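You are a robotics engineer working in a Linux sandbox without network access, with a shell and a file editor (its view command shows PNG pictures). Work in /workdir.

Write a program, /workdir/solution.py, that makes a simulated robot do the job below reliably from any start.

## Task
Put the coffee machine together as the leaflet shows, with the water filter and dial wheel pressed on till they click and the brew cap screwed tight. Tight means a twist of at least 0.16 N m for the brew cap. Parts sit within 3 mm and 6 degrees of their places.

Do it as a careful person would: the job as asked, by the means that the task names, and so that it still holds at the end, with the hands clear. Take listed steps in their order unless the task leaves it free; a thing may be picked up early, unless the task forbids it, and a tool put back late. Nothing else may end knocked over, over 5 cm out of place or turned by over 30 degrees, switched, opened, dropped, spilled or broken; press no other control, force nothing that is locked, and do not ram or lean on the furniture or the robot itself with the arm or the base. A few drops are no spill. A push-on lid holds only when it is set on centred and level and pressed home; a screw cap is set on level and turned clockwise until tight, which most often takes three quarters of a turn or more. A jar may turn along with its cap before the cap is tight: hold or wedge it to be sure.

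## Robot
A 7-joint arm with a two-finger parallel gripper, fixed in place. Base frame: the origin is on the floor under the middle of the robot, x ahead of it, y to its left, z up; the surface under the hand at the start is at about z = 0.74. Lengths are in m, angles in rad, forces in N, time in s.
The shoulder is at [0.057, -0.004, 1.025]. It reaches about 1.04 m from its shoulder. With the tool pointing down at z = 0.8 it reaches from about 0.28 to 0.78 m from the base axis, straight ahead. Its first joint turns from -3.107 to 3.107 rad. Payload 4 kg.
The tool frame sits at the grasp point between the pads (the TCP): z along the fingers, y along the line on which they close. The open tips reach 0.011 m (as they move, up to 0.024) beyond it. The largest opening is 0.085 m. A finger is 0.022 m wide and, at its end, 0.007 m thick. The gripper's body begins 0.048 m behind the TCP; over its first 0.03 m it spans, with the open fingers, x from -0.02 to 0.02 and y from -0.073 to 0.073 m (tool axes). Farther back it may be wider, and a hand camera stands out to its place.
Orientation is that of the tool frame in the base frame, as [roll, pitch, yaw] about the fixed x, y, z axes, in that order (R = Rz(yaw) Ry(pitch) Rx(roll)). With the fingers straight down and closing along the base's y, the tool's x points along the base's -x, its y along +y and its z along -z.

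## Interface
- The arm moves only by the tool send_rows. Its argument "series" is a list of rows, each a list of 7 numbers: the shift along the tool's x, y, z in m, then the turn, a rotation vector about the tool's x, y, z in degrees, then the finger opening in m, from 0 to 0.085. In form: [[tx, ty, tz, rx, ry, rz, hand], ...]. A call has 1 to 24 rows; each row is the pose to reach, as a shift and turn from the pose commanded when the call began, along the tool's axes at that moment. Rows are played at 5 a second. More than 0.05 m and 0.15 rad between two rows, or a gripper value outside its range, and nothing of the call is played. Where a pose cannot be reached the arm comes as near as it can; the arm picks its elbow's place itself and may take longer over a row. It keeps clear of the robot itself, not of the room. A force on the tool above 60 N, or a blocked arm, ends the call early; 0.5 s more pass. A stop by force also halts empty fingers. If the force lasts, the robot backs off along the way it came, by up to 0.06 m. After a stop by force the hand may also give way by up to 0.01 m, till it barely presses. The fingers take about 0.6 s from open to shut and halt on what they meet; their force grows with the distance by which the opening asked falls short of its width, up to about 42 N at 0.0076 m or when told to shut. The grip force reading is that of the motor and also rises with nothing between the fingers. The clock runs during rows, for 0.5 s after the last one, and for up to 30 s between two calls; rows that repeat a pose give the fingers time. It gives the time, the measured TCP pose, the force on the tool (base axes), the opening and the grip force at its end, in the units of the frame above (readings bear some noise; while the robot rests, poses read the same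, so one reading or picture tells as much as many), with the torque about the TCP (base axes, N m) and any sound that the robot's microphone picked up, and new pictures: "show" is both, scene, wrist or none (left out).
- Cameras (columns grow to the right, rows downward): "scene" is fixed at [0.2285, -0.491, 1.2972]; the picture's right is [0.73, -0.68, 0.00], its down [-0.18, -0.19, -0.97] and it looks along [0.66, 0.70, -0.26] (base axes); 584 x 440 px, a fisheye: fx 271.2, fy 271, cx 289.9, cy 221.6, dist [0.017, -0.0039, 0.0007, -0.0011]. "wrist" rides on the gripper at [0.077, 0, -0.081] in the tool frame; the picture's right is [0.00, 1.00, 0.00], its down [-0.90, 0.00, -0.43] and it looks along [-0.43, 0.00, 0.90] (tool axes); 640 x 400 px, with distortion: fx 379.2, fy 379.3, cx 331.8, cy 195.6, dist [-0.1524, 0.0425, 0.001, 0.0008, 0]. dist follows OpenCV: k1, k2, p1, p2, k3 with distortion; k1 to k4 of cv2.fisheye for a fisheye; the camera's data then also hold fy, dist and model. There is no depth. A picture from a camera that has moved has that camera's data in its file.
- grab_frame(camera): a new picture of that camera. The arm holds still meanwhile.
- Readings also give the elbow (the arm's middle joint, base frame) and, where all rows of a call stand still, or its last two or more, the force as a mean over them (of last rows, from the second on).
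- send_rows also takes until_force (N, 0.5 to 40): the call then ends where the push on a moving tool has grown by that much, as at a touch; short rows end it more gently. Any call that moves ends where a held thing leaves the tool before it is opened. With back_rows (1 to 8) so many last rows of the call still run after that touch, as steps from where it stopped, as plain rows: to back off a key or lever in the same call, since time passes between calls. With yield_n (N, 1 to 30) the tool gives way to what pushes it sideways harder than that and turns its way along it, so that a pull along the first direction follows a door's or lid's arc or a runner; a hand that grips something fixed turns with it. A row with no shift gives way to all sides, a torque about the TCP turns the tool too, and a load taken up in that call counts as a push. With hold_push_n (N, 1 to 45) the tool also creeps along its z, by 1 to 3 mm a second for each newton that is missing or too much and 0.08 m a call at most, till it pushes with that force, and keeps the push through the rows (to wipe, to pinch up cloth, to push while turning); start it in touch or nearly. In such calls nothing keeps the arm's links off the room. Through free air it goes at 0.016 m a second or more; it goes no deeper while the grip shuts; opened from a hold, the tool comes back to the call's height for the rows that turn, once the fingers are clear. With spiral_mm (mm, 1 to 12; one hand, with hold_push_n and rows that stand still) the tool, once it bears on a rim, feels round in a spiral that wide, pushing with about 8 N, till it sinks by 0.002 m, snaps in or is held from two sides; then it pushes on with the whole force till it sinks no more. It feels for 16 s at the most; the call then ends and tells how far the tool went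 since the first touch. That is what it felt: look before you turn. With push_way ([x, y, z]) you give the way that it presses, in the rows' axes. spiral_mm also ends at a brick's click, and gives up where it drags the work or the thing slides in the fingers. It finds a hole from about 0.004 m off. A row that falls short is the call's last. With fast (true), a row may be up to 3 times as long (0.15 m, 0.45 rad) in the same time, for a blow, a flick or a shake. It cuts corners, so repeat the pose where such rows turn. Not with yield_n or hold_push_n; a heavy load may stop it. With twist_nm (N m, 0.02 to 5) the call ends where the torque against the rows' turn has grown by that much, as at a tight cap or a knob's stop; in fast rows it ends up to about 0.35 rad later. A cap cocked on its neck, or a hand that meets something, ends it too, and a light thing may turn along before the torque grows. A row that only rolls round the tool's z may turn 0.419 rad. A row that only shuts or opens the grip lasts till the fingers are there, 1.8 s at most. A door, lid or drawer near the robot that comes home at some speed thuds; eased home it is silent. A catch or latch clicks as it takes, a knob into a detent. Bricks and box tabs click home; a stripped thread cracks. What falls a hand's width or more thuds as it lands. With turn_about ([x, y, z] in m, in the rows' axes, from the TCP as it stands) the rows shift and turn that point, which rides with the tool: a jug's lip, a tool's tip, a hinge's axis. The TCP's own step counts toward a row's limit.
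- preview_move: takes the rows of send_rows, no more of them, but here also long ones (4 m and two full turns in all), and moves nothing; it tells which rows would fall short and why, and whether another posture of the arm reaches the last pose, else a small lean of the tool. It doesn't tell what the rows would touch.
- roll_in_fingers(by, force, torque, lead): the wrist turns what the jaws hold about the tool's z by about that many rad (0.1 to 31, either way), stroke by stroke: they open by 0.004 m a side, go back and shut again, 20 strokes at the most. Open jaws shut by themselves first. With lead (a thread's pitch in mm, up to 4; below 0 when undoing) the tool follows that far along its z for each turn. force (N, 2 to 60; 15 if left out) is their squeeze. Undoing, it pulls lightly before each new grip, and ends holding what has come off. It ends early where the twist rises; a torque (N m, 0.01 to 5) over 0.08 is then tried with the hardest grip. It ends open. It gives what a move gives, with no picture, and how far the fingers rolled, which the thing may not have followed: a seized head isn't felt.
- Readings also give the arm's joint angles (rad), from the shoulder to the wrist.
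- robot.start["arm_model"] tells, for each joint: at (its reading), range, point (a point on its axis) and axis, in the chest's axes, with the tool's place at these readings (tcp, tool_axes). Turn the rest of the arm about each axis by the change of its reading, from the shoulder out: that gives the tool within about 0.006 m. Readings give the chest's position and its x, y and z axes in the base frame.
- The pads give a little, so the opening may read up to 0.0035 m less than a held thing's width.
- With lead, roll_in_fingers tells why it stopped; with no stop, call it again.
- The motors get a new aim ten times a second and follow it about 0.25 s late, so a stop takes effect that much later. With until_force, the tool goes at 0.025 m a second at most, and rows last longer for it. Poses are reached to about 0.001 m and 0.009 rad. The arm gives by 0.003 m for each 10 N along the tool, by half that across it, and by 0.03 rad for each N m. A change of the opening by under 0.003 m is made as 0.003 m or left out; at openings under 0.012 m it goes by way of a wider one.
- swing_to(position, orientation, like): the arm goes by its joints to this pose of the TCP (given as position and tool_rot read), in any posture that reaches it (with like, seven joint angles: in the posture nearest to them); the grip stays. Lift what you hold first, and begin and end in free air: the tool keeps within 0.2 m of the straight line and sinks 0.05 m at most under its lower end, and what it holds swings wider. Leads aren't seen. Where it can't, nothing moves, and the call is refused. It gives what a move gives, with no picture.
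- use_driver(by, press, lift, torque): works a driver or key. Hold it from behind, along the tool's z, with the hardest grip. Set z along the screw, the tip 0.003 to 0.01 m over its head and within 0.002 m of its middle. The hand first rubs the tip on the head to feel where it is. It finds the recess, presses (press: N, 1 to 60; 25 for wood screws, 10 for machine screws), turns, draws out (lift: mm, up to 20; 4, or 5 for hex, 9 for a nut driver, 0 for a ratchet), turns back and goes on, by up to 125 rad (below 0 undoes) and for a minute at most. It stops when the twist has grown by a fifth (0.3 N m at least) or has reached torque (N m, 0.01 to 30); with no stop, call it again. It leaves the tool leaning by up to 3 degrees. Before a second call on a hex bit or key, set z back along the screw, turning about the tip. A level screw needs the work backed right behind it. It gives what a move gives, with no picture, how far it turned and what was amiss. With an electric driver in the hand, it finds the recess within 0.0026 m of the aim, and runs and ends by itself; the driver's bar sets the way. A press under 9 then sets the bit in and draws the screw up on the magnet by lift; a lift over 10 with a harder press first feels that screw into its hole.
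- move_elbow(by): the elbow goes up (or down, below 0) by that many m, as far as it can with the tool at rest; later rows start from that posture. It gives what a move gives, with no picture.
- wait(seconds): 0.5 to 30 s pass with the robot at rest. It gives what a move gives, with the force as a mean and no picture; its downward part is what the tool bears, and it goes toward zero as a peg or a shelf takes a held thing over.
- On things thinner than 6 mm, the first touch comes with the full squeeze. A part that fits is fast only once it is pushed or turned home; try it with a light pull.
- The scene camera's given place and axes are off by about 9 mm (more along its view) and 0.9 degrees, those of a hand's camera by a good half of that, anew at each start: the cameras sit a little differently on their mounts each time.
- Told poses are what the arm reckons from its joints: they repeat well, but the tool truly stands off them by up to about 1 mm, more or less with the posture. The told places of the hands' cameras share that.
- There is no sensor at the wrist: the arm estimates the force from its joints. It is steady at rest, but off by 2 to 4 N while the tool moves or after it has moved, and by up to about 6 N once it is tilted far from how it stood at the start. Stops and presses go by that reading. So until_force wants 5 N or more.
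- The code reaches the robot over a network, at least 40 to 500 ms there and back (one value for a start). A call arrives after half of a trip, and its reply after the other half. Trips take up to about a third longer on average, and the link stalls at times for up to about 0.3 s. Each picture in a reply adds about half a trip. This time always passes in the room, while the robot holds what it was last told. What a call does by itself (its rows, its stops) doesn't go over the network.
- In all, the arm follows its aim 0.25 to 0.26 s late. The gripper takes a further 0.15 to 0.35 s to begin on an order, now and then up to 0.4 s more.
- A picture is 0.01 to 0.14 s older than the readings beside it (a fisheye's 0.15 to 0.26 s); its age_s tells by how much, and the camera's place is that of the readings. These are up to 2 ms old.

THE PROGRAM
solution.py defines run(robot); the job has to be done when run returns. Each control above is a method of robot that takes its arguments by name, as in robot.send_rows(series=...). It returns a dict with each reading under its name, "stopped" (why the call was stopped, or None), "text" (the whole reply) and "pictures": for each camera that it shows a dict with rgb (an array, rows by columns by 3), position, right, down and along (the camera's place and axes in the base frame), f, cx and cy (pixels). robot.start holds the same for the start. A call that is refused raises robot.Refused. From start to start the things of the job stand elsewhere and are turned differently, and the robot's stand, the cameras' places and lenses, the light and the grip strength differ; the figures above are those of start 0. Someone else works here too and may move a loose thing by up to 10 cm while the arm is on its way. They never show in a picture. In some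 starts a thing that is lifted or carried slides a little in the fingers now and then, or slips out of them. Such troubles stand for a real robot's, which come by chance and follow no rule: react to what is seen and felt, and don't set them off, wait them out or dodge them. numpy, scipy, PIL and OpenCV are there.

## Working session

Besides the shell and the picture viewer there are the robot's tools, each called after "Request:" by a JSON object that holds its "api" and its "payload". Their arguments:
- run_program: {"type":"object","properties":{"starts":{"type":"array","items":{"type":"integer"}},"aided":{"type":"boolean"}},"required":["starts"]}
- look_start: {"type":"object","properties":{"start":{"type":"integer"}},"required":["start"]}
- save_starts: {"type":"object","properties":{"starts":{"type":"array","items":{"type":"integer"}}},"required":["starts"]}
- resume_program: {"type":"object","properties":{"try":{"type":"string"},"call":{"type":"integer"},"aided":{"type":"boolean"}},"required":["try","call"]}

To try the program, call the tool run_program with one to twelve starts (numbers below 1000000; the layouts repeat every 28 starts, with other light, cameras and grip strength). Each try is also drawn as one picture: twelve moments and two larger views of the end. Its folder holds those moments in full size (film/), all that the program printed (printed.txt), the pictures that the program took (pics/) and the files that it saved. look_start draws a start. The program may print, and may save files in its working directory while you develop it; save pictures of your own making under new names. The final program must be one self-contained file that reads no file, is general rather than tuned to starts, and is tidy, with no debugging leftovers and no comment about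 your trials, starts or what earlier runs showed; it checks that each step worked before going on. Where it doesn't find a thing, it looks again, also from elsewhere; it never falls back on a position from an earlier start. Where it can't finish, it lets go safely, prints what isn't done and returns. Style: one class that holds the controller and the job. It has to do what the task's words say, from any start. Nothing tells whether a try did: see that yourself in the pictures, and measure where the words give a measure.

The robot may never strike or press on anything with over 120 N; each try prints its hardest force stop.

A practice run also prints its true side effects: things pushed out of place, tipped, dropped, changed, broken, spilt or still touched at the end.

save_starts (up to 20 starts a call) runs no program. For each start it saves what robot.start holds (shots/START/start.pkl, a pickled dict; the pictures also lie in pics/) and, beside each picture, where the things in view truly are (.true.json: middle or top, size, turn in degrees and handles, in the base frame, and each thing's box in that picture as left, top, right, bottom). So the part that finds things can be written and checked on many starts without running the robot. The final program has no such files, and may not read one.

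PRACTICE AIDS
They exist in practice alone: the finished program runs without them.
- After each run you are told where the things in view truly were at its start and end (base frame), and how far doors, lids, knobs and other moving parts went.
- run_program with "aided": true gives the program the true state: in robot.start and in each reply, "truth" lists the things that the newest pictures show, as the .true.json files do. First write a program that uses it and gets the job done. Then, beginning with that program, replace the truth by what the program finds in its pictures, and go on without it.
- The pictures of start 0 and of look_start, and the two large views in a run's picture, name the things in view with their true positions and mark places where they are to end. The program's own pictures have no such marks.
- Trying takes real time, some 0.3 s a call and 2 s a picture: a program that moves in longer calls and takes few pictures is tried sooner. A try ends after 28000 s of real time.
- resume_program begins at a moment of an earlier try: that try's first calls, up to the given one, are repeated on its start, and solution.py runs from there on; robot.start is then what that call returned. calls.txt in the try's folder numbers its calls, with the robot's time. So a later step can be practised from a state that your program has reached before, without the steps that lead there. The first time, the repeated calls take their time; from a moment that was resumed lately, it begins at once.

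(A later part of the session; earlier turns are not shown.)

```bash
cd /workdir && ls && wc -l src/*.py && cat build.py && cat src/00_head.py src/10_models.py src/20_parts.py
```

```text
P.pkl
P2.pkl
__pycache__
a.png
b.png
br.py
build.py
c.png
cal.pkl
core.py
dev.py
h1.py
lay.py
lay0.png
lay1.png
m1.py
m2.py
m3.py
m4.py
m5.py
m_scene0.png
m_scene1.png
m_wrist0.png
m_wrist1.png
meas.py
mm.py
mont.py
o0.txt
o1.txt
off.py
pics
reach.py
rect.py
runs
shots
sol.py
solution.py
src
start0
t1.py
t2.py
t3.py
t4.py
t5.py
t6.py
t7.py
tab.py
view.py
   82 src/00_head.py
  116 src/10_models.py
   81 src/20_parts.py
  269 src/30_vision.py
   74 src/40_arm.py
  369 src/50_job.py
  143 src/60_handle.py
 1134 total
import glob
open('/workdir/sol.py','w').write(''.join(open(f).read() for f in sorted(glob.glob('/workdir/src/[0-9]*.py'))).rstrip()+'\n')
"""Puts the coffee machine together in the order of its leaflet.

Every thing has a small solid model. The wrist camera finds the things by fitting the models'
edges to its pictures, and its own mount is calibrated on the machine. A planner picks grasps
that the arm can reach both where a part lies and at its seat, with a regrasp on the table if
need be. Each part is measured in the hand, seated under a force guard and then checked.

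Model sizes are in millimetres, all else is in metres and radians. A pose is a 4 x 4 matrix.
"""
from functools import cache
from itertools import product
from types import SimpleNamespace as Bag

import cv2
import numpy as np
from scipy.spatial.transform import Rotation

MM = 1e-3
DEG = np.pi / 180
TABLE = 0.74
OPEN = 0.085
UP = np.array([0.0, 0.0, 1.0])
OPPONENTS = np.float32([[1 / 3, 1, 0.5], [1 / 3, -1, 0.5], [1 / 3, 0, -1]])  # brightness, red - green, yellow - blue
inverse = np.linalg.inv
norm = np.linalg.norm


# ---------------------------------------------------------------- poses

def frame(position=(0, 0, 0), rotation=(0, 0, 0)):
    """A pose from a position and a rotation vector or matrix."""
    rotation = np.asarray(rotation, float)
    pose = np.eye(4)
    pose[:3, :3] = cv2.Rodrigues(rotation)[0] if rotation.ndim == 1 else rotation
    pose[:3, 3] = position
    return pose


def spin(angle):
    return frame(rotation=UP * angle)


def shifted(pose, by):
    moved = pose.copy()
    moved[..., :3, 3] += by
    return moved


def nudged(pose, by, pivot):
    """The pose shifted by the first three numbers and turned about the pivot by the last three."""
    return frame(pivot + by[:3], by[3:6]) @ shifted(pose, -pivot)


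def apply(pose, points):
    return points @ pose[:3, :3].T + pose[:3, 3]


def unit(vectors):
    return vectors / (norm(vectors, axis=-1, keepdims=True) + 1e-12)


def rotation_of(pose):
    return Rotation.from_matrix(pose[:3, :3]).as_rotvec()


def between(start, end, share):
    step = inverse(start) @ end
    return start @ frame(step[:3, 3] * share, rotation_of(step) * share)


def line(start, end, step=0.02):
    """Poses along the straight way from start (left out) to end."""
    way = inverse(start) @ end
    count = int(max(norm(way[:3, 3]), 0.15 * norm(rotation_of(way))) / step) + 1
    return [between(start, end, (k + 1) / count) for k in range(count)]


def pointing_down(heading, lean=0.0):
    """Fingers down and the camera's side toward the heading; the wrist leans to that side."""
    return spin(heading) @ frame(rotation=(np.pi, 0, 0)) @ frame(rotation=(0, -lean, 0))


# ---------------------------------------------------------------- models

def outline(z, half_x, half_y=None, radius=0.0):
    """The corners of a level rounded rectangle, or of a circle if there is no half_y."""
    if half_y is None:
        angles = np.arange(32) * np.pi / 16
        return np.column_stack([half_x * np.cos(angles), half_x * np.sin(angles), np.full(32, z)])
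    arc = np.linspace(0, np.pi / 2, 5) if radius else np.array([np.pi / 4])
    return np.array([(sx * (half_x - radius) + radius * np.cos(a), sy * (half_y - radius) + radius * np.sin(a), z)
                     for k, (sx, sy) in enumerate(((1, 1), (-1, 1), (-1, -1), (1, -1))) for a in arc + k * np.pi / 2])


def loft(colour, rings, at=(0, 0, 0), turn=(0, 0, 0), ends=(True, True), wall=0):
    """A skin over outlines, up the outside of a body and down its inside. No colour: only a mark."""
    place = frame(np.array(at) * MM, turn)
    local = np.array([outline(*ring) for ring in rings]) * MM
    v = apply(place, local)
    w = np.roll(v, -1, 1)
    side = unit(np.cross(w[1:] - v[:-1], v[1:] - w[:-1]))
    axis = np.broadcast_to(place[:3, 2], v[:1].shape)
    bands = np.concatenate([axis if rings[-1][0] < rings[0][0] else -axis, side, axis])
    edges = [np.stack([v, w, bands[:-1], bands[1:]], -2), np.stack([v[:-1], v[1:], side, np.roll(side, 1, 1)], -2)]
    faces = [np.stack([v[:-1], w[:-1], w[1:]], -2), np.stack([v[:-1], w[1:], v[1:]], -2)]
    for closed, a, b in zip(ends, (w[0], v[-1]), (v[0], w[-1])):
        if closed:
            faces.append(np.stack([a, b, np.broadcast_to(a.mean(0), a.shape)], -2))
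    low, high = local.min((0, 1)), local.max((0, 1))
    radius = high[0] if len(rings[0]) == 2 else sum(rings[0][3:]) * MM
    solid = Bag(pose=place @ frame((low + high) / 2), half=(high - low) / 2, radius=radius, wall=wall * MM)
    return Bag(colour=colour, solid=solid, edges=np.concatenate([e.reshape(-1, 4, 3) for e in edges]),
               faces=np.concatenate([f.reshape(-1, 3, 3) for f in faces]))


def model(lofts, spacing=2.0):
    """Points on the edges (with the normals on both sides), faces, coloured spots and solids."""
    edges = np.concatenate([piece.edges for piece in lofts])
    counts = np.diff(np.round(np.cumsum(norm(edges[:, 1] - edges[:, 0], axis=1)) / (spacing * MM)), prepend=0)
    share = np.concatenate([(np.arange(n) + 0.5) / n for n in counts if n])[:, None]
    a, b, left, right = np.repeat(edges, counts.astype(int), 0).transpose(1, 0, 2)
    dice = np.random.default_rng(0)
    spots = []
    for piece in lofts:
        if piece.colour:
            area = norm(np.cross(piece.faces[:, 1] - piece.faces[:, 0], piece.faces[:, 2] - piece.faces[:, 0]), axis=1)
            chosen = piece.faces[dice.choice(len(area), int(area.sum() / (5 * spacing * MM) ** 2) + 25, p=area / area.sum())]
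            spots.append((piece.colour, (chosen * dice.dirichlet((1, 1, 1), len(chosen))[..., None]).sum(1)))
    points = a + share * (b - a)
    return Bag(points=points, along=unit(b - a), left=left, right=right, crease=(left * right).sum(1) < 0.85,
               faces=np.concatenate([piece.faces[:0 if piece.colour in (None, "clear") else None] for piece in lofts]), spots=spots,
               solids=[piece.solid for piece in lofts if piece.colour],
               skin=np.concatenate([points[::6]] + [s[::2] for _, s in spots]))


def distance(solid, pose, points):
    """How far the points lie outside a solid of a thing at this pose."""
    p = np.abs(apply(inverse(pose @ solid.pose), points))
    x, y = p[:, 0] - solid.half[0] + solid.radius, p[:, 1] - solid.half[1] + solid.radius
    across = np.hypot(np.maximum(x, 0), np.maximum(y, 0)) + np.minimum(np.maximum(x, y), 0) - solid.radius
    if solid.wall:
        across = np.maximum(across, -across - solid.wall)
    upright = p[:, 2] - solid.half[2]
    return np.hypot(np.maximum(across, 0), np.maximum(upright, 0)) + np.minimum(np.maximum(across, upright), 0)


def fingertip(opening):
    """How far the tips reach beyond the TCP: the fingers swing on 57 mm links."""
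    return 0.057 * np.sqrt(1 - (opening / 0.114 - 0.094) ** 2) - 0.0321


def finger_profile(opening):
    """Sections of a finger from its tip backward: z, half width, inner y and outer y."""
    tip, gap = fingertip(opening) / MM, opening / MM / 2
    return [(tip, 11, gap, gap + 7), (tip - 22, 11, gap, gap + 13), (tip - 36, 11, gap, gap + 23),
            (tip - 39, 19, gap + 2, gap + 26), (-48, 20, 0, max(gap + 31, 58)), (-78, 20, 0, 70)]


def finger_faces(opening):
    """A cover for what the fingers hide in a picture, in tool axes."""
    sections = finger_profile(opening)[:5]
    corners = np.array([[(x * (half + 1.5), y, z + 1) for x, y in ((1, inner - 1), (1, outer + 2), (-1, outer + 2), (-1, inner - 1))]
                        for z, half, inner, outer in sections]) * MM
    after = np.roll(corners, -1, 1)
    faces = np.concatenate([np.stack(t, -2).reshape(-1, 3, 3) for t in
                            ((corners[:-1], after[:-1], after[1:]), (corners[:-1], after[1:], corners[1:]))])
    return np.concatenate([faces, faces * (1, -1, 1)])


@cache
def hand_points(opening):
    """Points on the fingers, the gripper's body, what is mounted on it and the wrist, in tool axes."""
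    sections = np.array(finger_profile(opening))
    points = [(x, side * y, z) for a, b, gap in zip(sections, sections[1:], (4, 4, 4, 9, 12))
              for z, half, inner, outer in np.linspace(a, b, int((a[0] - b[0]) / gap) + 2)[:-1]
              for x, y, side in product(np.linspace(-half, half, int(2 * half / gap) + 2), (inner, (inner + outer) / 2, outer), (-1, 1))]
    for box in (((-58, -38), (-22, 0, 22), (-118, -97, -76)), ((58, 76, 95), (-22, 0, 22), (-112, -92, -72)),
                ((52, 72), (-46, -15, 15, 46), (-165, -130))):
        points += product(*box)
    points += [(r * np.cos(a), r * np.sin(a), z) for a in np.arange(10) * np.pi / 5
               for z, r in zip(range(-85, -370, -28), np.linspace(38, 50, 11))]
    return np.array(points) * MM


MACHINE_BODY = [loft("black", [(3.1, 110, 116), (16, 110, 116)], ends=(False, False)),
                loft("red", [(16, 54.8, 69), (135, 54.8, 69)], at=(-52.3, 44.9, 0), ends=(False, True))]
MACHINE_HULL = model(MACHINE_BODY, 5)
MACHINE = model(MACHINE_BODY + [
    loft("black", [(16, 21), (30, 21)], at=(62.9, -56.3, 0), ends=(False, True)),
    loft("steel", [(30, 4), (41, 4), (42, 3)], at=(62.9, -56.3, 0), ends=(False, True)),
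    loft("steel", [(135, 26), (142.6, 26), (142.6, 22.6), (135.2, 22.6)], at=(-52.4, 70.1, 0), ends=(False, False)),
    loft(None, [(135.2, 7.3, 7.3), (135.1, 7.3, 7.3)], at=(-52.3, -5.9, 0), ends=(False, False)),
    loft(None, [(14.6, 29.7, 40.8), (8, 29.7, 40.8)], at=(-52.4, -67.4, 0), ends=(False, False)),
    loft(None, [(14.6, 43.2, 29.7), (8, 43.2, 29.7)], at=(59, 72, 0), ends=(False, False)),
    loft(None, [(0.2, 29.8, 24.6), (0.1, 29.8, 24.6)], at=(-52.4, -24.1, 51.1), turn=(np.pi / 2, 0, 0), ends=(False, False)),
], 3.5)


def part(name, lofts, seat, way, turns, grips, finish=None):
    """A loose part, upright on its own origin.

    seat: its place in the machine's axes. way: offsets from there, from where it is measured in the hand,
    by the mouth of the seat, to where it is let go. turns: in how many headings it fits (0: in any).
    grips: the middle, the axis along which the fingers close, the width and a cost.
    """
    shape = model(lofts)
    rests = []
    for flips, turn in ((0, (0, 0, 0)), (1, (0, 90, 0)), (1, (90, 0, 0)), (1, (0, -90, 0)), (1, (-90, 0, 0)), (2, (180, 0, 0))):
        pose = frame(rotation=np.array(turn) * DEG)
        points = apply(pose, shape.points)
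        size = np.ptp(points, axis=0)
        if not flips or size[2] < 2.1 * size[:2].min() and (flips == 2 or len(rests) <= (1, 4, 2)[turns] and (turns or not turn[0])):
            middle = points.min(0) + size / 2 * (1, 1, 0)
            rests.append(Bag(pose=shifted(pose, -middle), flips=flips, usual=not flips or shape.points[:, 2].max() > 2 * size[2]))
    grasps = []
    for (middle, axis, width, cost), side, lean, depth in product(grips, (0, np.pi), LEANS, (12, 8, 4, 0)):
        pose = frame(np.array(middle) * MM) @ pointing_down(side + (np.pi / 2 if axis == "x" else 0), lean)
        pose = pose @ frame(UP * (depth * MM - fingertip(width * MM)))
        wide = min(OPEN, (width + 20) * MM)
        if not (side and turns != 1) and min(distance(solid, np.eye(4), apply(pose, hand_points(wide))).min() for solid in shape.solids) > MM:
            grasps.append(Bag(pose=pose, width=width * MM, wide=wide, cost=cost + 0.006 * (12 - depth) ** 2))
    return Bag(name=name, shape=shape, seat=frame(np.array(seat) * MM), way=np.array(way) * MM, turns=turns, finish=finish,
               middle=(shape.points.min(0) + shape.points.max(0)) / 2, rests=rests, grasps=grasps,
               twins=np.array([spin(2 * np.pi * k / (turns or 24)) for k in range(turns or 24)]))


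def down(*heights):
    return [(0, 0, height) for height in heights]


LEANS = np.array([0, 180, *(sign * lean for lean in (5, 10, 20, 30, 45, 60, 90, 120, 135, 150) for sign in (1, -1))]) * DEG
PARTS = [
    part("capsule bin",
         [loft("grey", [(0, 28.1, 37.9, 5), (44.4, 28.1, 37.9, 5), (44.4, 25.2, 35, 1), (3, 25.2, 35, 1)], at=(0, 5.6, 0), wall=3),
          loft("steel", [(30, 13.2, 5.7, 2), (39.5, 13.2, 5.7, 2)], at=(0, -37.9, 0))],
         seat=(-52.4, 8.3, 30), way=[(0, -95, 0), (0, -79, 0), (0, -33, 0)], turns=1, finish="push",
         grips=[((0, -21, 30), "x", 56.2, 0), ((0, 5, 26), "x", 56.2, 0.3), ((0, 42, 36), "y", 3, 1.5), ((0, -30.8, 41), "y", 3, 3)]),
    part("drip cup",
         [loft("black", [(0, 29.1, 40.1, 4), (31.4, 29.1, 40.1, 4), (31.4, 26.2, 37.2, 1), (3, 26.2, 37.2, 1)], wall=3)],
         seat=(-52.4, -67.4, 8), way=[(0, -22, 28), (0, -22, 12), (0, 0, 11), (0, 0, 0)], turns=2,
         grips=[((0, y, 22), "x", 58.2, abs(y) / 60) for y in (-20, -10, 0, 10, 20)] + [((0, 0, 20), "y", 80.2, 1.5), ((0, 38.6, 24), "y", 3, 1.5)]),
    part("drip grid",
         [loft("steel", [(6, 28.8, 39.8, 4), (14, 28.8, 39.8, 4)]), loft("black", [(0, 25, 36, 1), (6, 25, 36, 1)])]
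         + [loft(None, [(14.1, 19, 1.4), (14, 19, 1.4)], at=(0, 8 * k - 28, 0), ends=(False, False)) for k in range(8)],
         seat=(-52.4, -67.4, 33.4), way=[(0, -22, 26), (0, -22, 9), (0, 0, 9), (0, 0, 0)], turns=2,
         grips=[((0, y, 11.5), "x", 57.6, abs(y) / 30) for y in (-12, -6, 0, 6, 12)] + [((0, 0, 11.5), "y", 79.6, 1.5)]),
    part("dial wheel",
         [loft("steel", [(0, 16.1), (16.8, 16.1), (19, 14.1)])],
         seat=(62.9, -56.3, 30), way=down(30, 15, 0), turns=0, finish="click", grips=[((0, 0, 12), "x", 32.2, 0)]),
    part("water tank",
         [loft("clear", [(0, 42.6, 29, 3.6), (114.8, 42.6, 29, 3.6), (114.8, 40, 26.4, 1), (114, 40, 26.4, 1)], ends=(False, False), wall=3)],
         seat=(59, 72, 8), way=down(28, 11, 0), turns=2,
         grips=[((x, 0, 94), "y", 58, abs(x) / 40) for x in (-15, 0, 15)] + [((41.3, 0, 106), "x", 2.6, 1.5)]),
    part("water filter",
         [loft("white", [(0, 17.5), (0.5, 18), (50, 18), (54, 15)]), loft("blue", [(54, 6.9), (98.6, 6.9)])],
         seat=(59, 72, 11), way=down(127, 14, 0), turns=0, finish="click", grips=[((0, 0, 90), "x", 13.8, 0), ((0, 0, 36), "x", 36, 0)]),
    part("tank lid",
         [loft("black", [(6.3, 42.6, 29.1, 4.3), (10, 42.6, 29.1, 4.3)]), loft("black", [(0, 39.6, 26.1, 1), (6.3, 39.6, 26.1, 1)]),
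          loft("black", [(10, 20.1, 7.1, 4.5), (23.1, 20.1, 7.1, 4.5), (25.2, 18, 5, 2.4)])],
         seat=(59, 72, 116.5), way=down(24, 9, 0), turns=2,
         grips=[((0, 0, 20), "y", 14.2, 0), ((0, 0, 20), "x", 40.2, 0.7), ((0, 0, 7), "y", 58.2, 2)]),
    part("brew chamber",
         [loft("gold", [(0, 21.1), (0.9, 22), (48, 22), (48, 18.2), (46.5, 16.6), (30, 16.6)])],
         seat=(-52.4, 70.1, 105), way=down(55, 41, 0), turns=0, grips=[((0, 0, 44), "x", 44, 0), ((0, 0, 26), "x", 44, 0)]),
    part("coffee capsule",
         [loft("purple", [(0, 15.1), (0.9, 16), (21.2, 16), (27.1, 13.6), (30, 6)])],
         seat=(-52.4, 70.1, 135), way=down(36, 21, 9), turns=0, grips=[((0, 0, 18), "x", 32, 0)]),
    part("brew cap",
         [loft("black", [(0, 29), (44, 29)]), loft("steel", [(44, 30.1), (45, 30.1), (50.2, 26), (52, 10)])],
         seat=(-52.4, 70.1, 135), way=down(45, 11, 0), turns=0, finish="screw", grips=[((0, 0, 30), "x", 59, 0)]),
    part("coffee spout",
         [loft("steel", [(17, 12.1, 39.2, 6.4), (31, 12.1, 39.2, 6.4), (32, 11.1, 38.2, 5.4)]),
          loft("steel", [(0, 6, 6), (0.7, 6.7, 6.7), (17, 6.7, 6.7)], at=(0, 27.1, 0)),
          loft("black", [(0, 7.4), (8, 8.8), (17, 8.8)], at=(0, -27.2, 0))],
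         seat=(-52.3, -33, 118), way=down(35, 20, 0), turns=1,
         grips=[((0, y, 26), "x", 24.2, abs(y - 10) / 40) for y in (-10, 0, 10, 20)] + [((0, 0, 25), "y", 78.4, 1.5)]),
]
```

```bash
cd /workdir && cat src/30_vision.py src/40_arm.py
```

```text
# ---------------------------------------------------------------- pictures

COLOURS = {  # ranges of brightness, red - green and yellow - blue, as logarithms relative to the table
    "table": ((-0.6, 0.3), (-0.03, 0.04), (-0.05, 0.09)),
    "black": ((-4.0, -0.6), (-0.13, 0.05), (-0.3, 0.08)),
    "grey": ((-1.9, -0.2), (-0.14, 0.0), (-0.3, 0.0)),
    "steel": ((-0.7, 1.0), (-0.15, 0.02), (-0.32, 0.0)),
    "white": ((-0.3, 0.6), (-0.12, -0.02), (-0.26, -0.06)),
    "clear": ((-0.7, -0.05), (-0.3, -0.04), (-0.4, -0.05)),
    "blue": ((-1.2, 0.1), (-0.9, -0.18), (-1.2, -0.35)),
    "gold": ((-1.8, 0.6), (0.03, 0.4), (0.3, 2.0)),
    "purple": ((-1.6, 0.4), (0.08, 0.8), (-1.0, -0.12)),
    "red": ((-2.2, 0.1), (0.22, 1.8), (-0.1, 0.7)),
}
USUAL_TABLE = np.float32([4.75, 0.13, 0.31])


def likeness(colours, name):
    """One for colours in the range of that name, falling to zero outside it."""
    low, high = np.float32(COLOURS[name]).T
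    beyond = np.maximum(np.maximum(low - colours, colours - high), 0) / np.float32([0.2, 0.025, 0.04])
    return np.exp(-(beyond ** 2).sum(-1))


def table_colour(colours, guess):
    """The commonest colour near the guess."""
    colours = colours[::4, ::4].reshape(-1, 3)
    for width in (2, 1.5, 1, 1):
        near = norm((colours - guess) / (0.5, 0.04, 0.06), axis=1) < width
        if near.mean() > 0.04:
            guess = np.median(colours[near], 0)
    return guess


def project(view, points):
    """Pixels of points given in the camera's axes."""
    x, y = np.moveaxis(np.clip(points[..., :2] / np.maximum(points[..., 2:], MM), -1.5, 1.5), -1, 0)
    k1, k2, p1, p2, k3 = view.dist
    r = x * x + y * y
    gain = 1 + r * (k1 + r * (k2 + r * k3))
    bent = np.stack([x * gain + 2 * p1 * x * y + p2 * (r + 2 * x * x), y * gain + p1 * (r + 2 * y * y) + 2 * p2 * x * y], -1)
    return bent * view.focal + view.centre


def sample(image, pixels):
    """The image at these pixels ([row, column, 2] or a list of them); zero outside."""
    if pixels.ndim == 2:
        return sample(image, pixels[None])[0] if len(pixels) else image[0, :0]
    return cv2.remap(image, pixels.astype(np.float32), None, cv2.INTER_LINEAR)


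def doubled(directions):
    """Directions with their angles doubled, so that opposite ones become the same."""
    x, y = np.moveaxis(directions, -1, 0)
    return np.stack([x * x - y * y, 2 * x * y], -1)


def edge_field(tone, faint):
    """For each pixel the doubled normal of its edge; short where that is faint or as soft as a shadow."""
    x, y = cv2.Sobel(tone, -1, 1, 0, scale=1 / 8), cv2.Sobel(tone, -1, 0, 1, scale=1 / 8)
    xx, yy, xy = (cv2.transform(a * b, np.ones((1, 3))) for a, b in ((x, x), (y, y), (x, y)))
    slope = np.sqrt(xx + yy) + 1e-6
    weight = np.clip(2.5 - 2.2 * cv2.GaussianBlur(slope, (0, 0), 2) / slope, 0, 1) / (xx + yy + faint ** 2)
    return cv2.merge([(xx - yy) * weight, 2 * xy * weight])


def camera_pose(picture):
    return frame(picture["position"], Rotation.from_matrix(np.column_stack([picture[name] for name in ("right", "down", "along")])).as_matrix())


def view_from(picture, opening, camera):
    """A picture made ready for matching."""
    rgb = picture["rgb"].astype(np.float32)
    tone = cv2.GaussianBlur(np.log(rgb + 40), (0, 0), 0.6)
    colour = np.log(cv2.GaussianBlur(rgb, (0, 0), 1.2) + 6) @ OPPONENTS
    table = table_colour(colour, camera.table)
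    tool = camera_pose(picture) @ inverse(camera.told)
    view = Bag(picture=picture, opening=opening, tool=tool, from_base=inverse(tool @ camera.mount), table=table,
               colour=colour - np.float32([table[0], *camera.table[1:]]), tone=tone,
               faint=2 * float(np.median(norm(tone[:, 2:] - tone[:, :-2], axis=2))) + 0.01, dist=picture["dist"],
               focal=np.array([picture["f"], picture["fy"]]), centre=np.array([picture["cx"], picture["cy"]]),
               free=np.pad(np.ones((rgb.shape[0] - 8, rgb.shape[1] - 8), np.float32), 4))
    for corners in project(view, apply(inverse(camera.mount), finger_faces(opening))):
        cv2.fillConvexPoly(view.free, corners.astype(np.int32), 0)
    view.free = cv2.erode(view.free, np.ones((9, 9)))
    view.edges = edge_field(tone, view.faint) * view.free[..., None]
    return view


def hidden(points, faces):
    """Which points lie behind one of the triangles, all in the camera's axes."""
    a, b, c = faces.transpose(1, 0, 2)
    planes = np.cross(a, b), np.cross(b, c), np.cross(c, a)
    volume = (a * planes[1]).sum(1)
    u, v, w = (np.float32(points) @ np.float32(plane.T * np.sign(volume)) for plane in planes)
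    nearer = np.float32(1 - 0.8 * MM / norm(points, axis=1, keepdims=True))
    return ((np.minimum(np.minimum(u, v), w) >= 0) & (np.float32(np.abs(volume)) < nearer * (u + v + w))).any(1)


def outlined(shape, eye):
    """Indices of the shape's edge points that are on a crease facing the eye or on its silhouette."""
    left, right = ((eye - shape.points) * np.stack([shape.left, shape.right])).sum(2) > 0
    return np.flatnonzero((left != right) | (shape.crease & left))


def in_sight(view, pose, points, faces):
    """Which points of a shape at this pose the view shows; faces are in the camera's axes."""
    points = apply(pose, points)
    shown = sample(view.free, project(view, points)) > 0.9
    if shown.any():
        rays, corners = points[shown, :2] / points[shown, 2:], faces[..., :2] / np.maximum(faces[..., 2:], MM)
        near = ((corners.max(1) > rays.min(0)) & (corners.min(1) < rays.max(0))).all(1)
        shown[shown] = ~hidden(points[shown], faces[near])
    return shown


def trace(shape, view, pose, cover):
    """The shape's edge points that the view shows, their pixels and their normals there."""
    chosen = outlined(shape, inverse(pose)[:3, 3])
    chosen = chosen[in_sight(view, pose, shape.points[chosen], np.concatenate([apply(pose, shape.faces), cover]))]
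    pixels = project(view, apply(pose, shape.points[chosen]))
    along = project(view, apply(pose, shape.points[chosen] + 0.1 * MM * shape.along[chosen])) - pixels
    return shape.points[chosen], pixels, unit(along)[:, ::-1] * (1, -1)


def nearest_edges(view, pixels, normals, reach):
    """How far along each normal the likeliest edge lies (in pixels), and how clear it is (0 to 1)."""
    steps = np.arange(-reach - 1.5, reach + 1.6, 0.5)
    across = pixels[:, None] + normals[:, None] * steps[:, None]
    profile = sum(sample(view.tone, across + normals[:, None, ::-1] * (aside, -aside)) for aside in np.linspace(-2.2, 2.2, 5)) / 5
    slope = norm(profile[:, 2:] - profile[:, :-2], axis=2)
    before, here, after, steps = slope[:, :-2], slope[:, 1:-1], slope[:, 2:], steps[2:-2]
    clear = ((here > before) & (here >= after)) * here ** 2 / (here ** 2 + view.faint ** 2)
    best = np.arange(len(pixels)), (clear * np.sqrt(here) * np.exp(-2 * (steps / reach) ** 2)).argmax(1)
    fraction = (before - after)[best] / np.minimum((before - 2 * here + after)[best], -1e-9)
    return steps[best[1]] + 0.25 * np.clip(fraction, -1, 1), clear[best]


def best_on_grid(traces, now):
    """A coarse-to-fine search over the three parameters that move the edges most."""
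    effect = np.sqrt(2 * np.mean(np.concatenate([t.across for t in traces]) ** 2, 0)) + 1e-3
    chosen = np.argsort(-effect)[:3]
    shift, span = np.zeros(len(now)), 2.5 * effect[chosen]
    while span.max() > 3:
        step = max(span.max() / 9, 1)
        grid = np.stack(np.meshgrid(*(np.arange(-n, n + 1) * step for n in np.round(span / step)), indexing="ij"), -1)
        shifts = np.tile(shift, (grid[..., 0].size, 1))
        shifts[:, chosen] += grid.reshape(len(shifts), -1) / effect[chosen]
        score, count = 0, 0
        for t in traces:
            some = slice(None, None, len(t.pixels) // 150 + 1)
            field = sample(cv2.GaussianBlur(t.view.edges, (0, 0), 0.5 * step),
                           t.pixels[some] + np.moveaxis(t.slope[some] @ shifts.T, -1, 0))
            score, count = score + field.reshape(len(shifts), -1) @ np.float32(doubled(t.normals[some]).ravel()), count + field.shape[1]
        shift = shifts[np.argmax(score / count * np.exp(-0.015 * ((now + shifts) ** 2).sum(1)))]
        span = np.minimum(span, 2 * step)
    return shift


def fit(shape, views, pose_in, spread, cover, reaches=(4, 2.5, 1.5)):
    """The parameters (about zero, with this spread) that lay the shape's edges best on the pictures.

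    pose_in(view, parameters) is the shape's pose in a camera's axes; cover(view) gives the faces before it.
    """
    units = np.diag(spread)[np.flatnonzero(spread)]
    now = np.zeros(len(units))
    for reach in (None, *reaches):
        traces = []
        for view in views:
            points, pixels, normals = trace(shape, view, pose_in(view, now @ units), cover(view))
            if len(points) > 8:
                slope = [project(view, apply(pose_in(view, now @ units + 0.01 * unit_step), points)) - pixels for unit_step in units]
                slope = 100 * np.stack(slope, -1)
                traces.append(Bag(view=view, pixels=pixels, normals=normals, slope=slope, across=(normals[..., None] * slope).sum(1)))
        if not traces:
            break
        if reach is None:
            now += best_on_grid(traces, now)
            continue
        offset, clear = np.concatenate([nearest_edges(t.view, t.pixels, t.normals, reach) for t in traces], 1)
        slope = np.concatenate([t.across for t in traces])
        shift = np.zeros(len(now))
        for _ in range(8):
            weight = 0.5 * clear / (1 + ((slope @ shift - offset) / (0.15 * reach + 0.1)) ** 2)
            shift = np.linalg.solve(slope.T * weight @ slope + np.eye(len(now)), slope.T * weight @ offset - now)
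        now += shift
    return now @ units


def judge(shape, views, pose_in, cover):
    """How well the pictures bear a pose out: by edges, by colours, and how many edge points they show."""
    edges, colours = [], [[] for _ in shape.spots]
    for view in views:
        pose, faces = pose_in(view), cover(view)
        _, pixels, normals = trace(shape, view, pose, faces)
        if len(pixels) > 8:
            edges += list(np.max([(sample(view.edges, pixels + aside * normals) * doubled(normals)).sum(1) for aside in (-1, 0, 1)], 0))
            faces = np.concatenate([apply(pose, shape.faces), faces])
            for seen, (colour, spots) in zip(colours, shape.spots):
                spots = apply(pose, spots[in_sight(view, pose, spots, faces)])
                seen += list(likeness(sample(view.colour, project(view, spots)), colour))
    weights = np.sqrt([len(seen) for seen in colours]) + 1e-9
    colour = np.exp(weights @ np.log([(sum(seen) + 0.5) / (len(seen) + 1) for seen in colours]) / weights.sum())
    edge = sum(edges) / (len(edges) + 15)
    return Bag(edge=edge, colour=colour, count=len(edges), score=edge * colour)


def warp(view, cells):
    """The pixels of a grid of points in the base frame."""
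    size = np.array(cells.shape[1::-1])
    return cv2.resize(np.float32(project(view, apply(view.from_base, cv2.resize(cells, size // 4)))), size)


def table_cells(centre, half, step):
    ticks = step * np.arange(-2 * int(half / step / 2), 2 * int(half / step / 2))
    return np.stack(np.meshgrid(centre[0] + ticks, centre[1] + ticks, [TABLE]), -1)[:, :, 0]


def relief(views, centre, half, step=0.002):
    """How well the views agree on an edge over each cell of the table, by its level (4 mm each) and direction."""
    cells = table_cells(centre, half, step)

    @cache
    def field(level):
        total, weight = np.zeros((*cells.shape[:2], 2), np.float32), np.full(cells.shape[:2], 0.3, np.float32)
        for view in views:
            pixels = warp(view, cells + UP * 0.004 * level)
            free = cv2.erode(sample(view.free, pixels), None)
            x, y, width, height = cv2.boundingRect(np.uint8(free > 0))
            if width:
                seen = np.s_[y:y + height, x:x + width]
                total[seen] += edge_field(sample(view.tone, pixels[seen]), view.faint) * cv2.merge([free[seen]] * 2)
                weight += free
        return [cv2.GaussianBlur(plane / weight, (0, 0), 0.6) for plane in cv2.split(total)]

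    @cache
    def response(level, direction):
        x, y = field(level)
        return cv2.addWeighted(x, 200 * np.cos(direction * np.pi / 5), y, 200 * np.sin(direction * np.pi / 5), 0, dtype=cv2.CV_16S)
    return Bag(cells=cells, step=step, response=response)


def candidates(ground, shape, rest, count):
    """The likeliest places of a shape that lies on the table in this way."""
    chosen = []
    for aside in ((0.15, 0.05), (-0.05, 0.15), (-0.15, -0.05), (0.05, -0.15)):
        above = inverse(frame((*aside, 0.45), (np.pi, 0, 0))) @ rest
        outer = outlined(shape, inverse(above)[:3, 3])
        chosen += list(outer[~hidden(apply(above, shape.points[outer]), apply(above, shape.faces))])
    chosen = np.sort(chosen)
    chosen = chosen[np.abs(shape.along[chosen] @ rest[2, :3]) < 0.7]
    chosen = chosen[np.linspace(0, len(chosen) - 1, 120).astype(int)]
    points, along = apply(rest, shape.points[chosen]) / ground.step, shape.along[chosen] @ rest[:2, :3].T
    levels, slants = np.round(points[:, 2] * ground.step / 0.004), np.arctan2(along[:, 0], -along[:, 1])
    rim = int(norm(points[:, :2], axis=1).max()) + 2
    rows, columns = (size - 2 * rim for size in ground.cells.shape[:2])
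    is_round = np.abs((unit(points[:, :2]) * along).sum(1)).max() < 0.3
    angles = np.linspace(0, 2 * np.pi, 1 if is_round else 2 * int(1.4 * rim), endpoint=False)
    scores = np.zeros((len(angles), rows, columns), np.int16)
    for score, angle in zip(scores, angles):
        offsets = np.round(apply(spin(angle), points)).astype(int) + rim
        for (x, y, _), level, direction in zip(offsets, levels, np.round((slants + angle) * 10 / np.pi) % 10):
            score += ground.response(level, direction)[y:y + rows, x:x + columns]
    best = scores.max(0)
    peaks = np.argwhere((best == cv2.dilate(best, np.ones((9, 9)))) & (best > 12 * len(points)))
    peaks = peaks[np.argsort(-best[tuple(peaks.T)])[:count]]
    return [frame(ground.cells[y + rim, x + rim]) @ spin(angles[scores[:, y, x].argmax()]) @ rest for y, x in peaks]


# ---------------------------------------------------------------- the arm

SWIVELS = np.array([0, -20, 20, -40, 40]) * DEG


def about_z(angles):
    c, s, zero = np.cos(angles), np.sin(angles), np.zeros_like(angles)
    return np.stack([c, -s, zero, s, c, zero, zero, zero, zero + 1], -1).reshape(*angles.shape, 3, 3)


def about_y(angles):
    return about_z(angles)[..., [1, 2, 0], :][..., [1, 2, 0]]


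def arm_from(start):
    told = start["arm_model"]
    points = np.array(told["point"] + [told["tcp"]])
    upper, fore, hand = norm(np.diff(points[[1, 3, 5, 7]], axis=0), axis=1)
    limits = np.array(told["range"])
    limits[3, 0] = 0.27
    return Bag(shoulder=np.array(start["chest position"]) + (*points[0, :2], points[1, 2]),
               upper=upper, fore=fore, hand=hand, limits=limits)


def tool_at(arm, q):
    """The tool's pose at these joint angles, to about a centimetre."""
    pose = frame(arm.shoulder)
    for roll, bend, length in ((q[0], q[1], arm.upper), (-q[2], q[3], arm.fore), (-q[4], q[5], arm.hand)):
        pose = pose @ spin(roll) @ frame(rotation=(0, bend, 0)) @ frame(UP * length)
    return pose @ spin(np.pi - q[6])


def postures(arm, poses):
    """Joint angles for each pose and each swivel of the elbow: [..., swivel, joint]."""
    rotation = poses[..., None, :3, :3]
    wrist = poses[..., None, :3, 3] - arm.hand * rotation[..., 2] - arm.shoulder
    reach = norm(wrist, axis=-1, keepdims=True)
    out = wrist / reach
    above = unit(UP - out * out[..., 2:])
    aside = above * np.cos(SWIVELS)[:, None] + np.cross(out, above) * np.sin(SWIVELS)[:, None]
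    rise = np.arccos(np.clip((arm.upper ** 2 + reach ** 2 - arm.fore ** 2) / (2 * arm.upper * reach), -1, 1))
    upper = out * np.cos(rise) + aside * np.sin(rise)
    ahead = np.where((upper[..., :2] * out[..., :2]).sum(-1) < 0, -1.0, 1.0)
    q1 = np.arctan2(ahead * upper[..., 1], ahead * upper[..., 0])
    q2 = ahead * np.arccos(np.clip(upper[..., 2], -1, 1))
    axes = about_z(q1) @ about_y(q2)
    fore = (unit(wrist - arm.upper * upper)[..., None, :] @ axes)[..., 0, :]
    q3 = -np.arctan2(fore[..., 1], fore[..., 0])
    q4 = np.arccos(np.clip(fore[..., 2], -1, 1))
    rest = (axes @ about_z(-q3) @ about_y(q4)).swapaxes(-1, -2) @ rotation * (-1, -1, 1)
    q5 = -np.arctan2(rest[..., 1, 2], rest[..., 0, 2])
    q6 = np.arccos(np.clip(rest[..., 2, 2], -1, 1))
    q7 = -np.arctan2(rest[..., 2, 1], -rest[..., 2, 0])
    return np.stack([q1, q2, q3, q4, q5, q6, q7], -1)


def strain(arm, paths):
    """How awkward each path [..., pose] is at each swivel; infinite where the arm cannot follow it."""
    q = postures(arm, paths)
    room = np.minimum(q - arm.limits[:, 0], arm.limits[:, 1] - q)
    room[..., 5] = np.minimum(room[..., 5], q[..., 5])
    cost = (np.maximum(0, 1 - room / 0.4) ** 2).sum(-1).max(-2) + 0.6 * np.abs(SWIVELS)
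    jump = np.abs(np.diff(q, axis=-3, prepend=q[..., :1, :, :])).max((-1, -3))
    return np.where((room.min((-1, -3)) < 0.06) | (jump > 2), np.inf, cost)


def within_reach(arm, pose):
    """The pose, drawn level toward the shoulder or away from it as far as the arm needs."""
    wrist = pose[:3, 3] - arm.hand * pose[:3, 2] - arm.shoulder
    spans = np.sqrt(np.maximum(np.array([0.28, 0.715]) ** 2 - wrist[2] ** 2, 0.01))
    level = norm(wrist[:2])
    return shifted(pose, (*wrist[:2] * (np.clip(level, *spans) / level - 1), 0))
```

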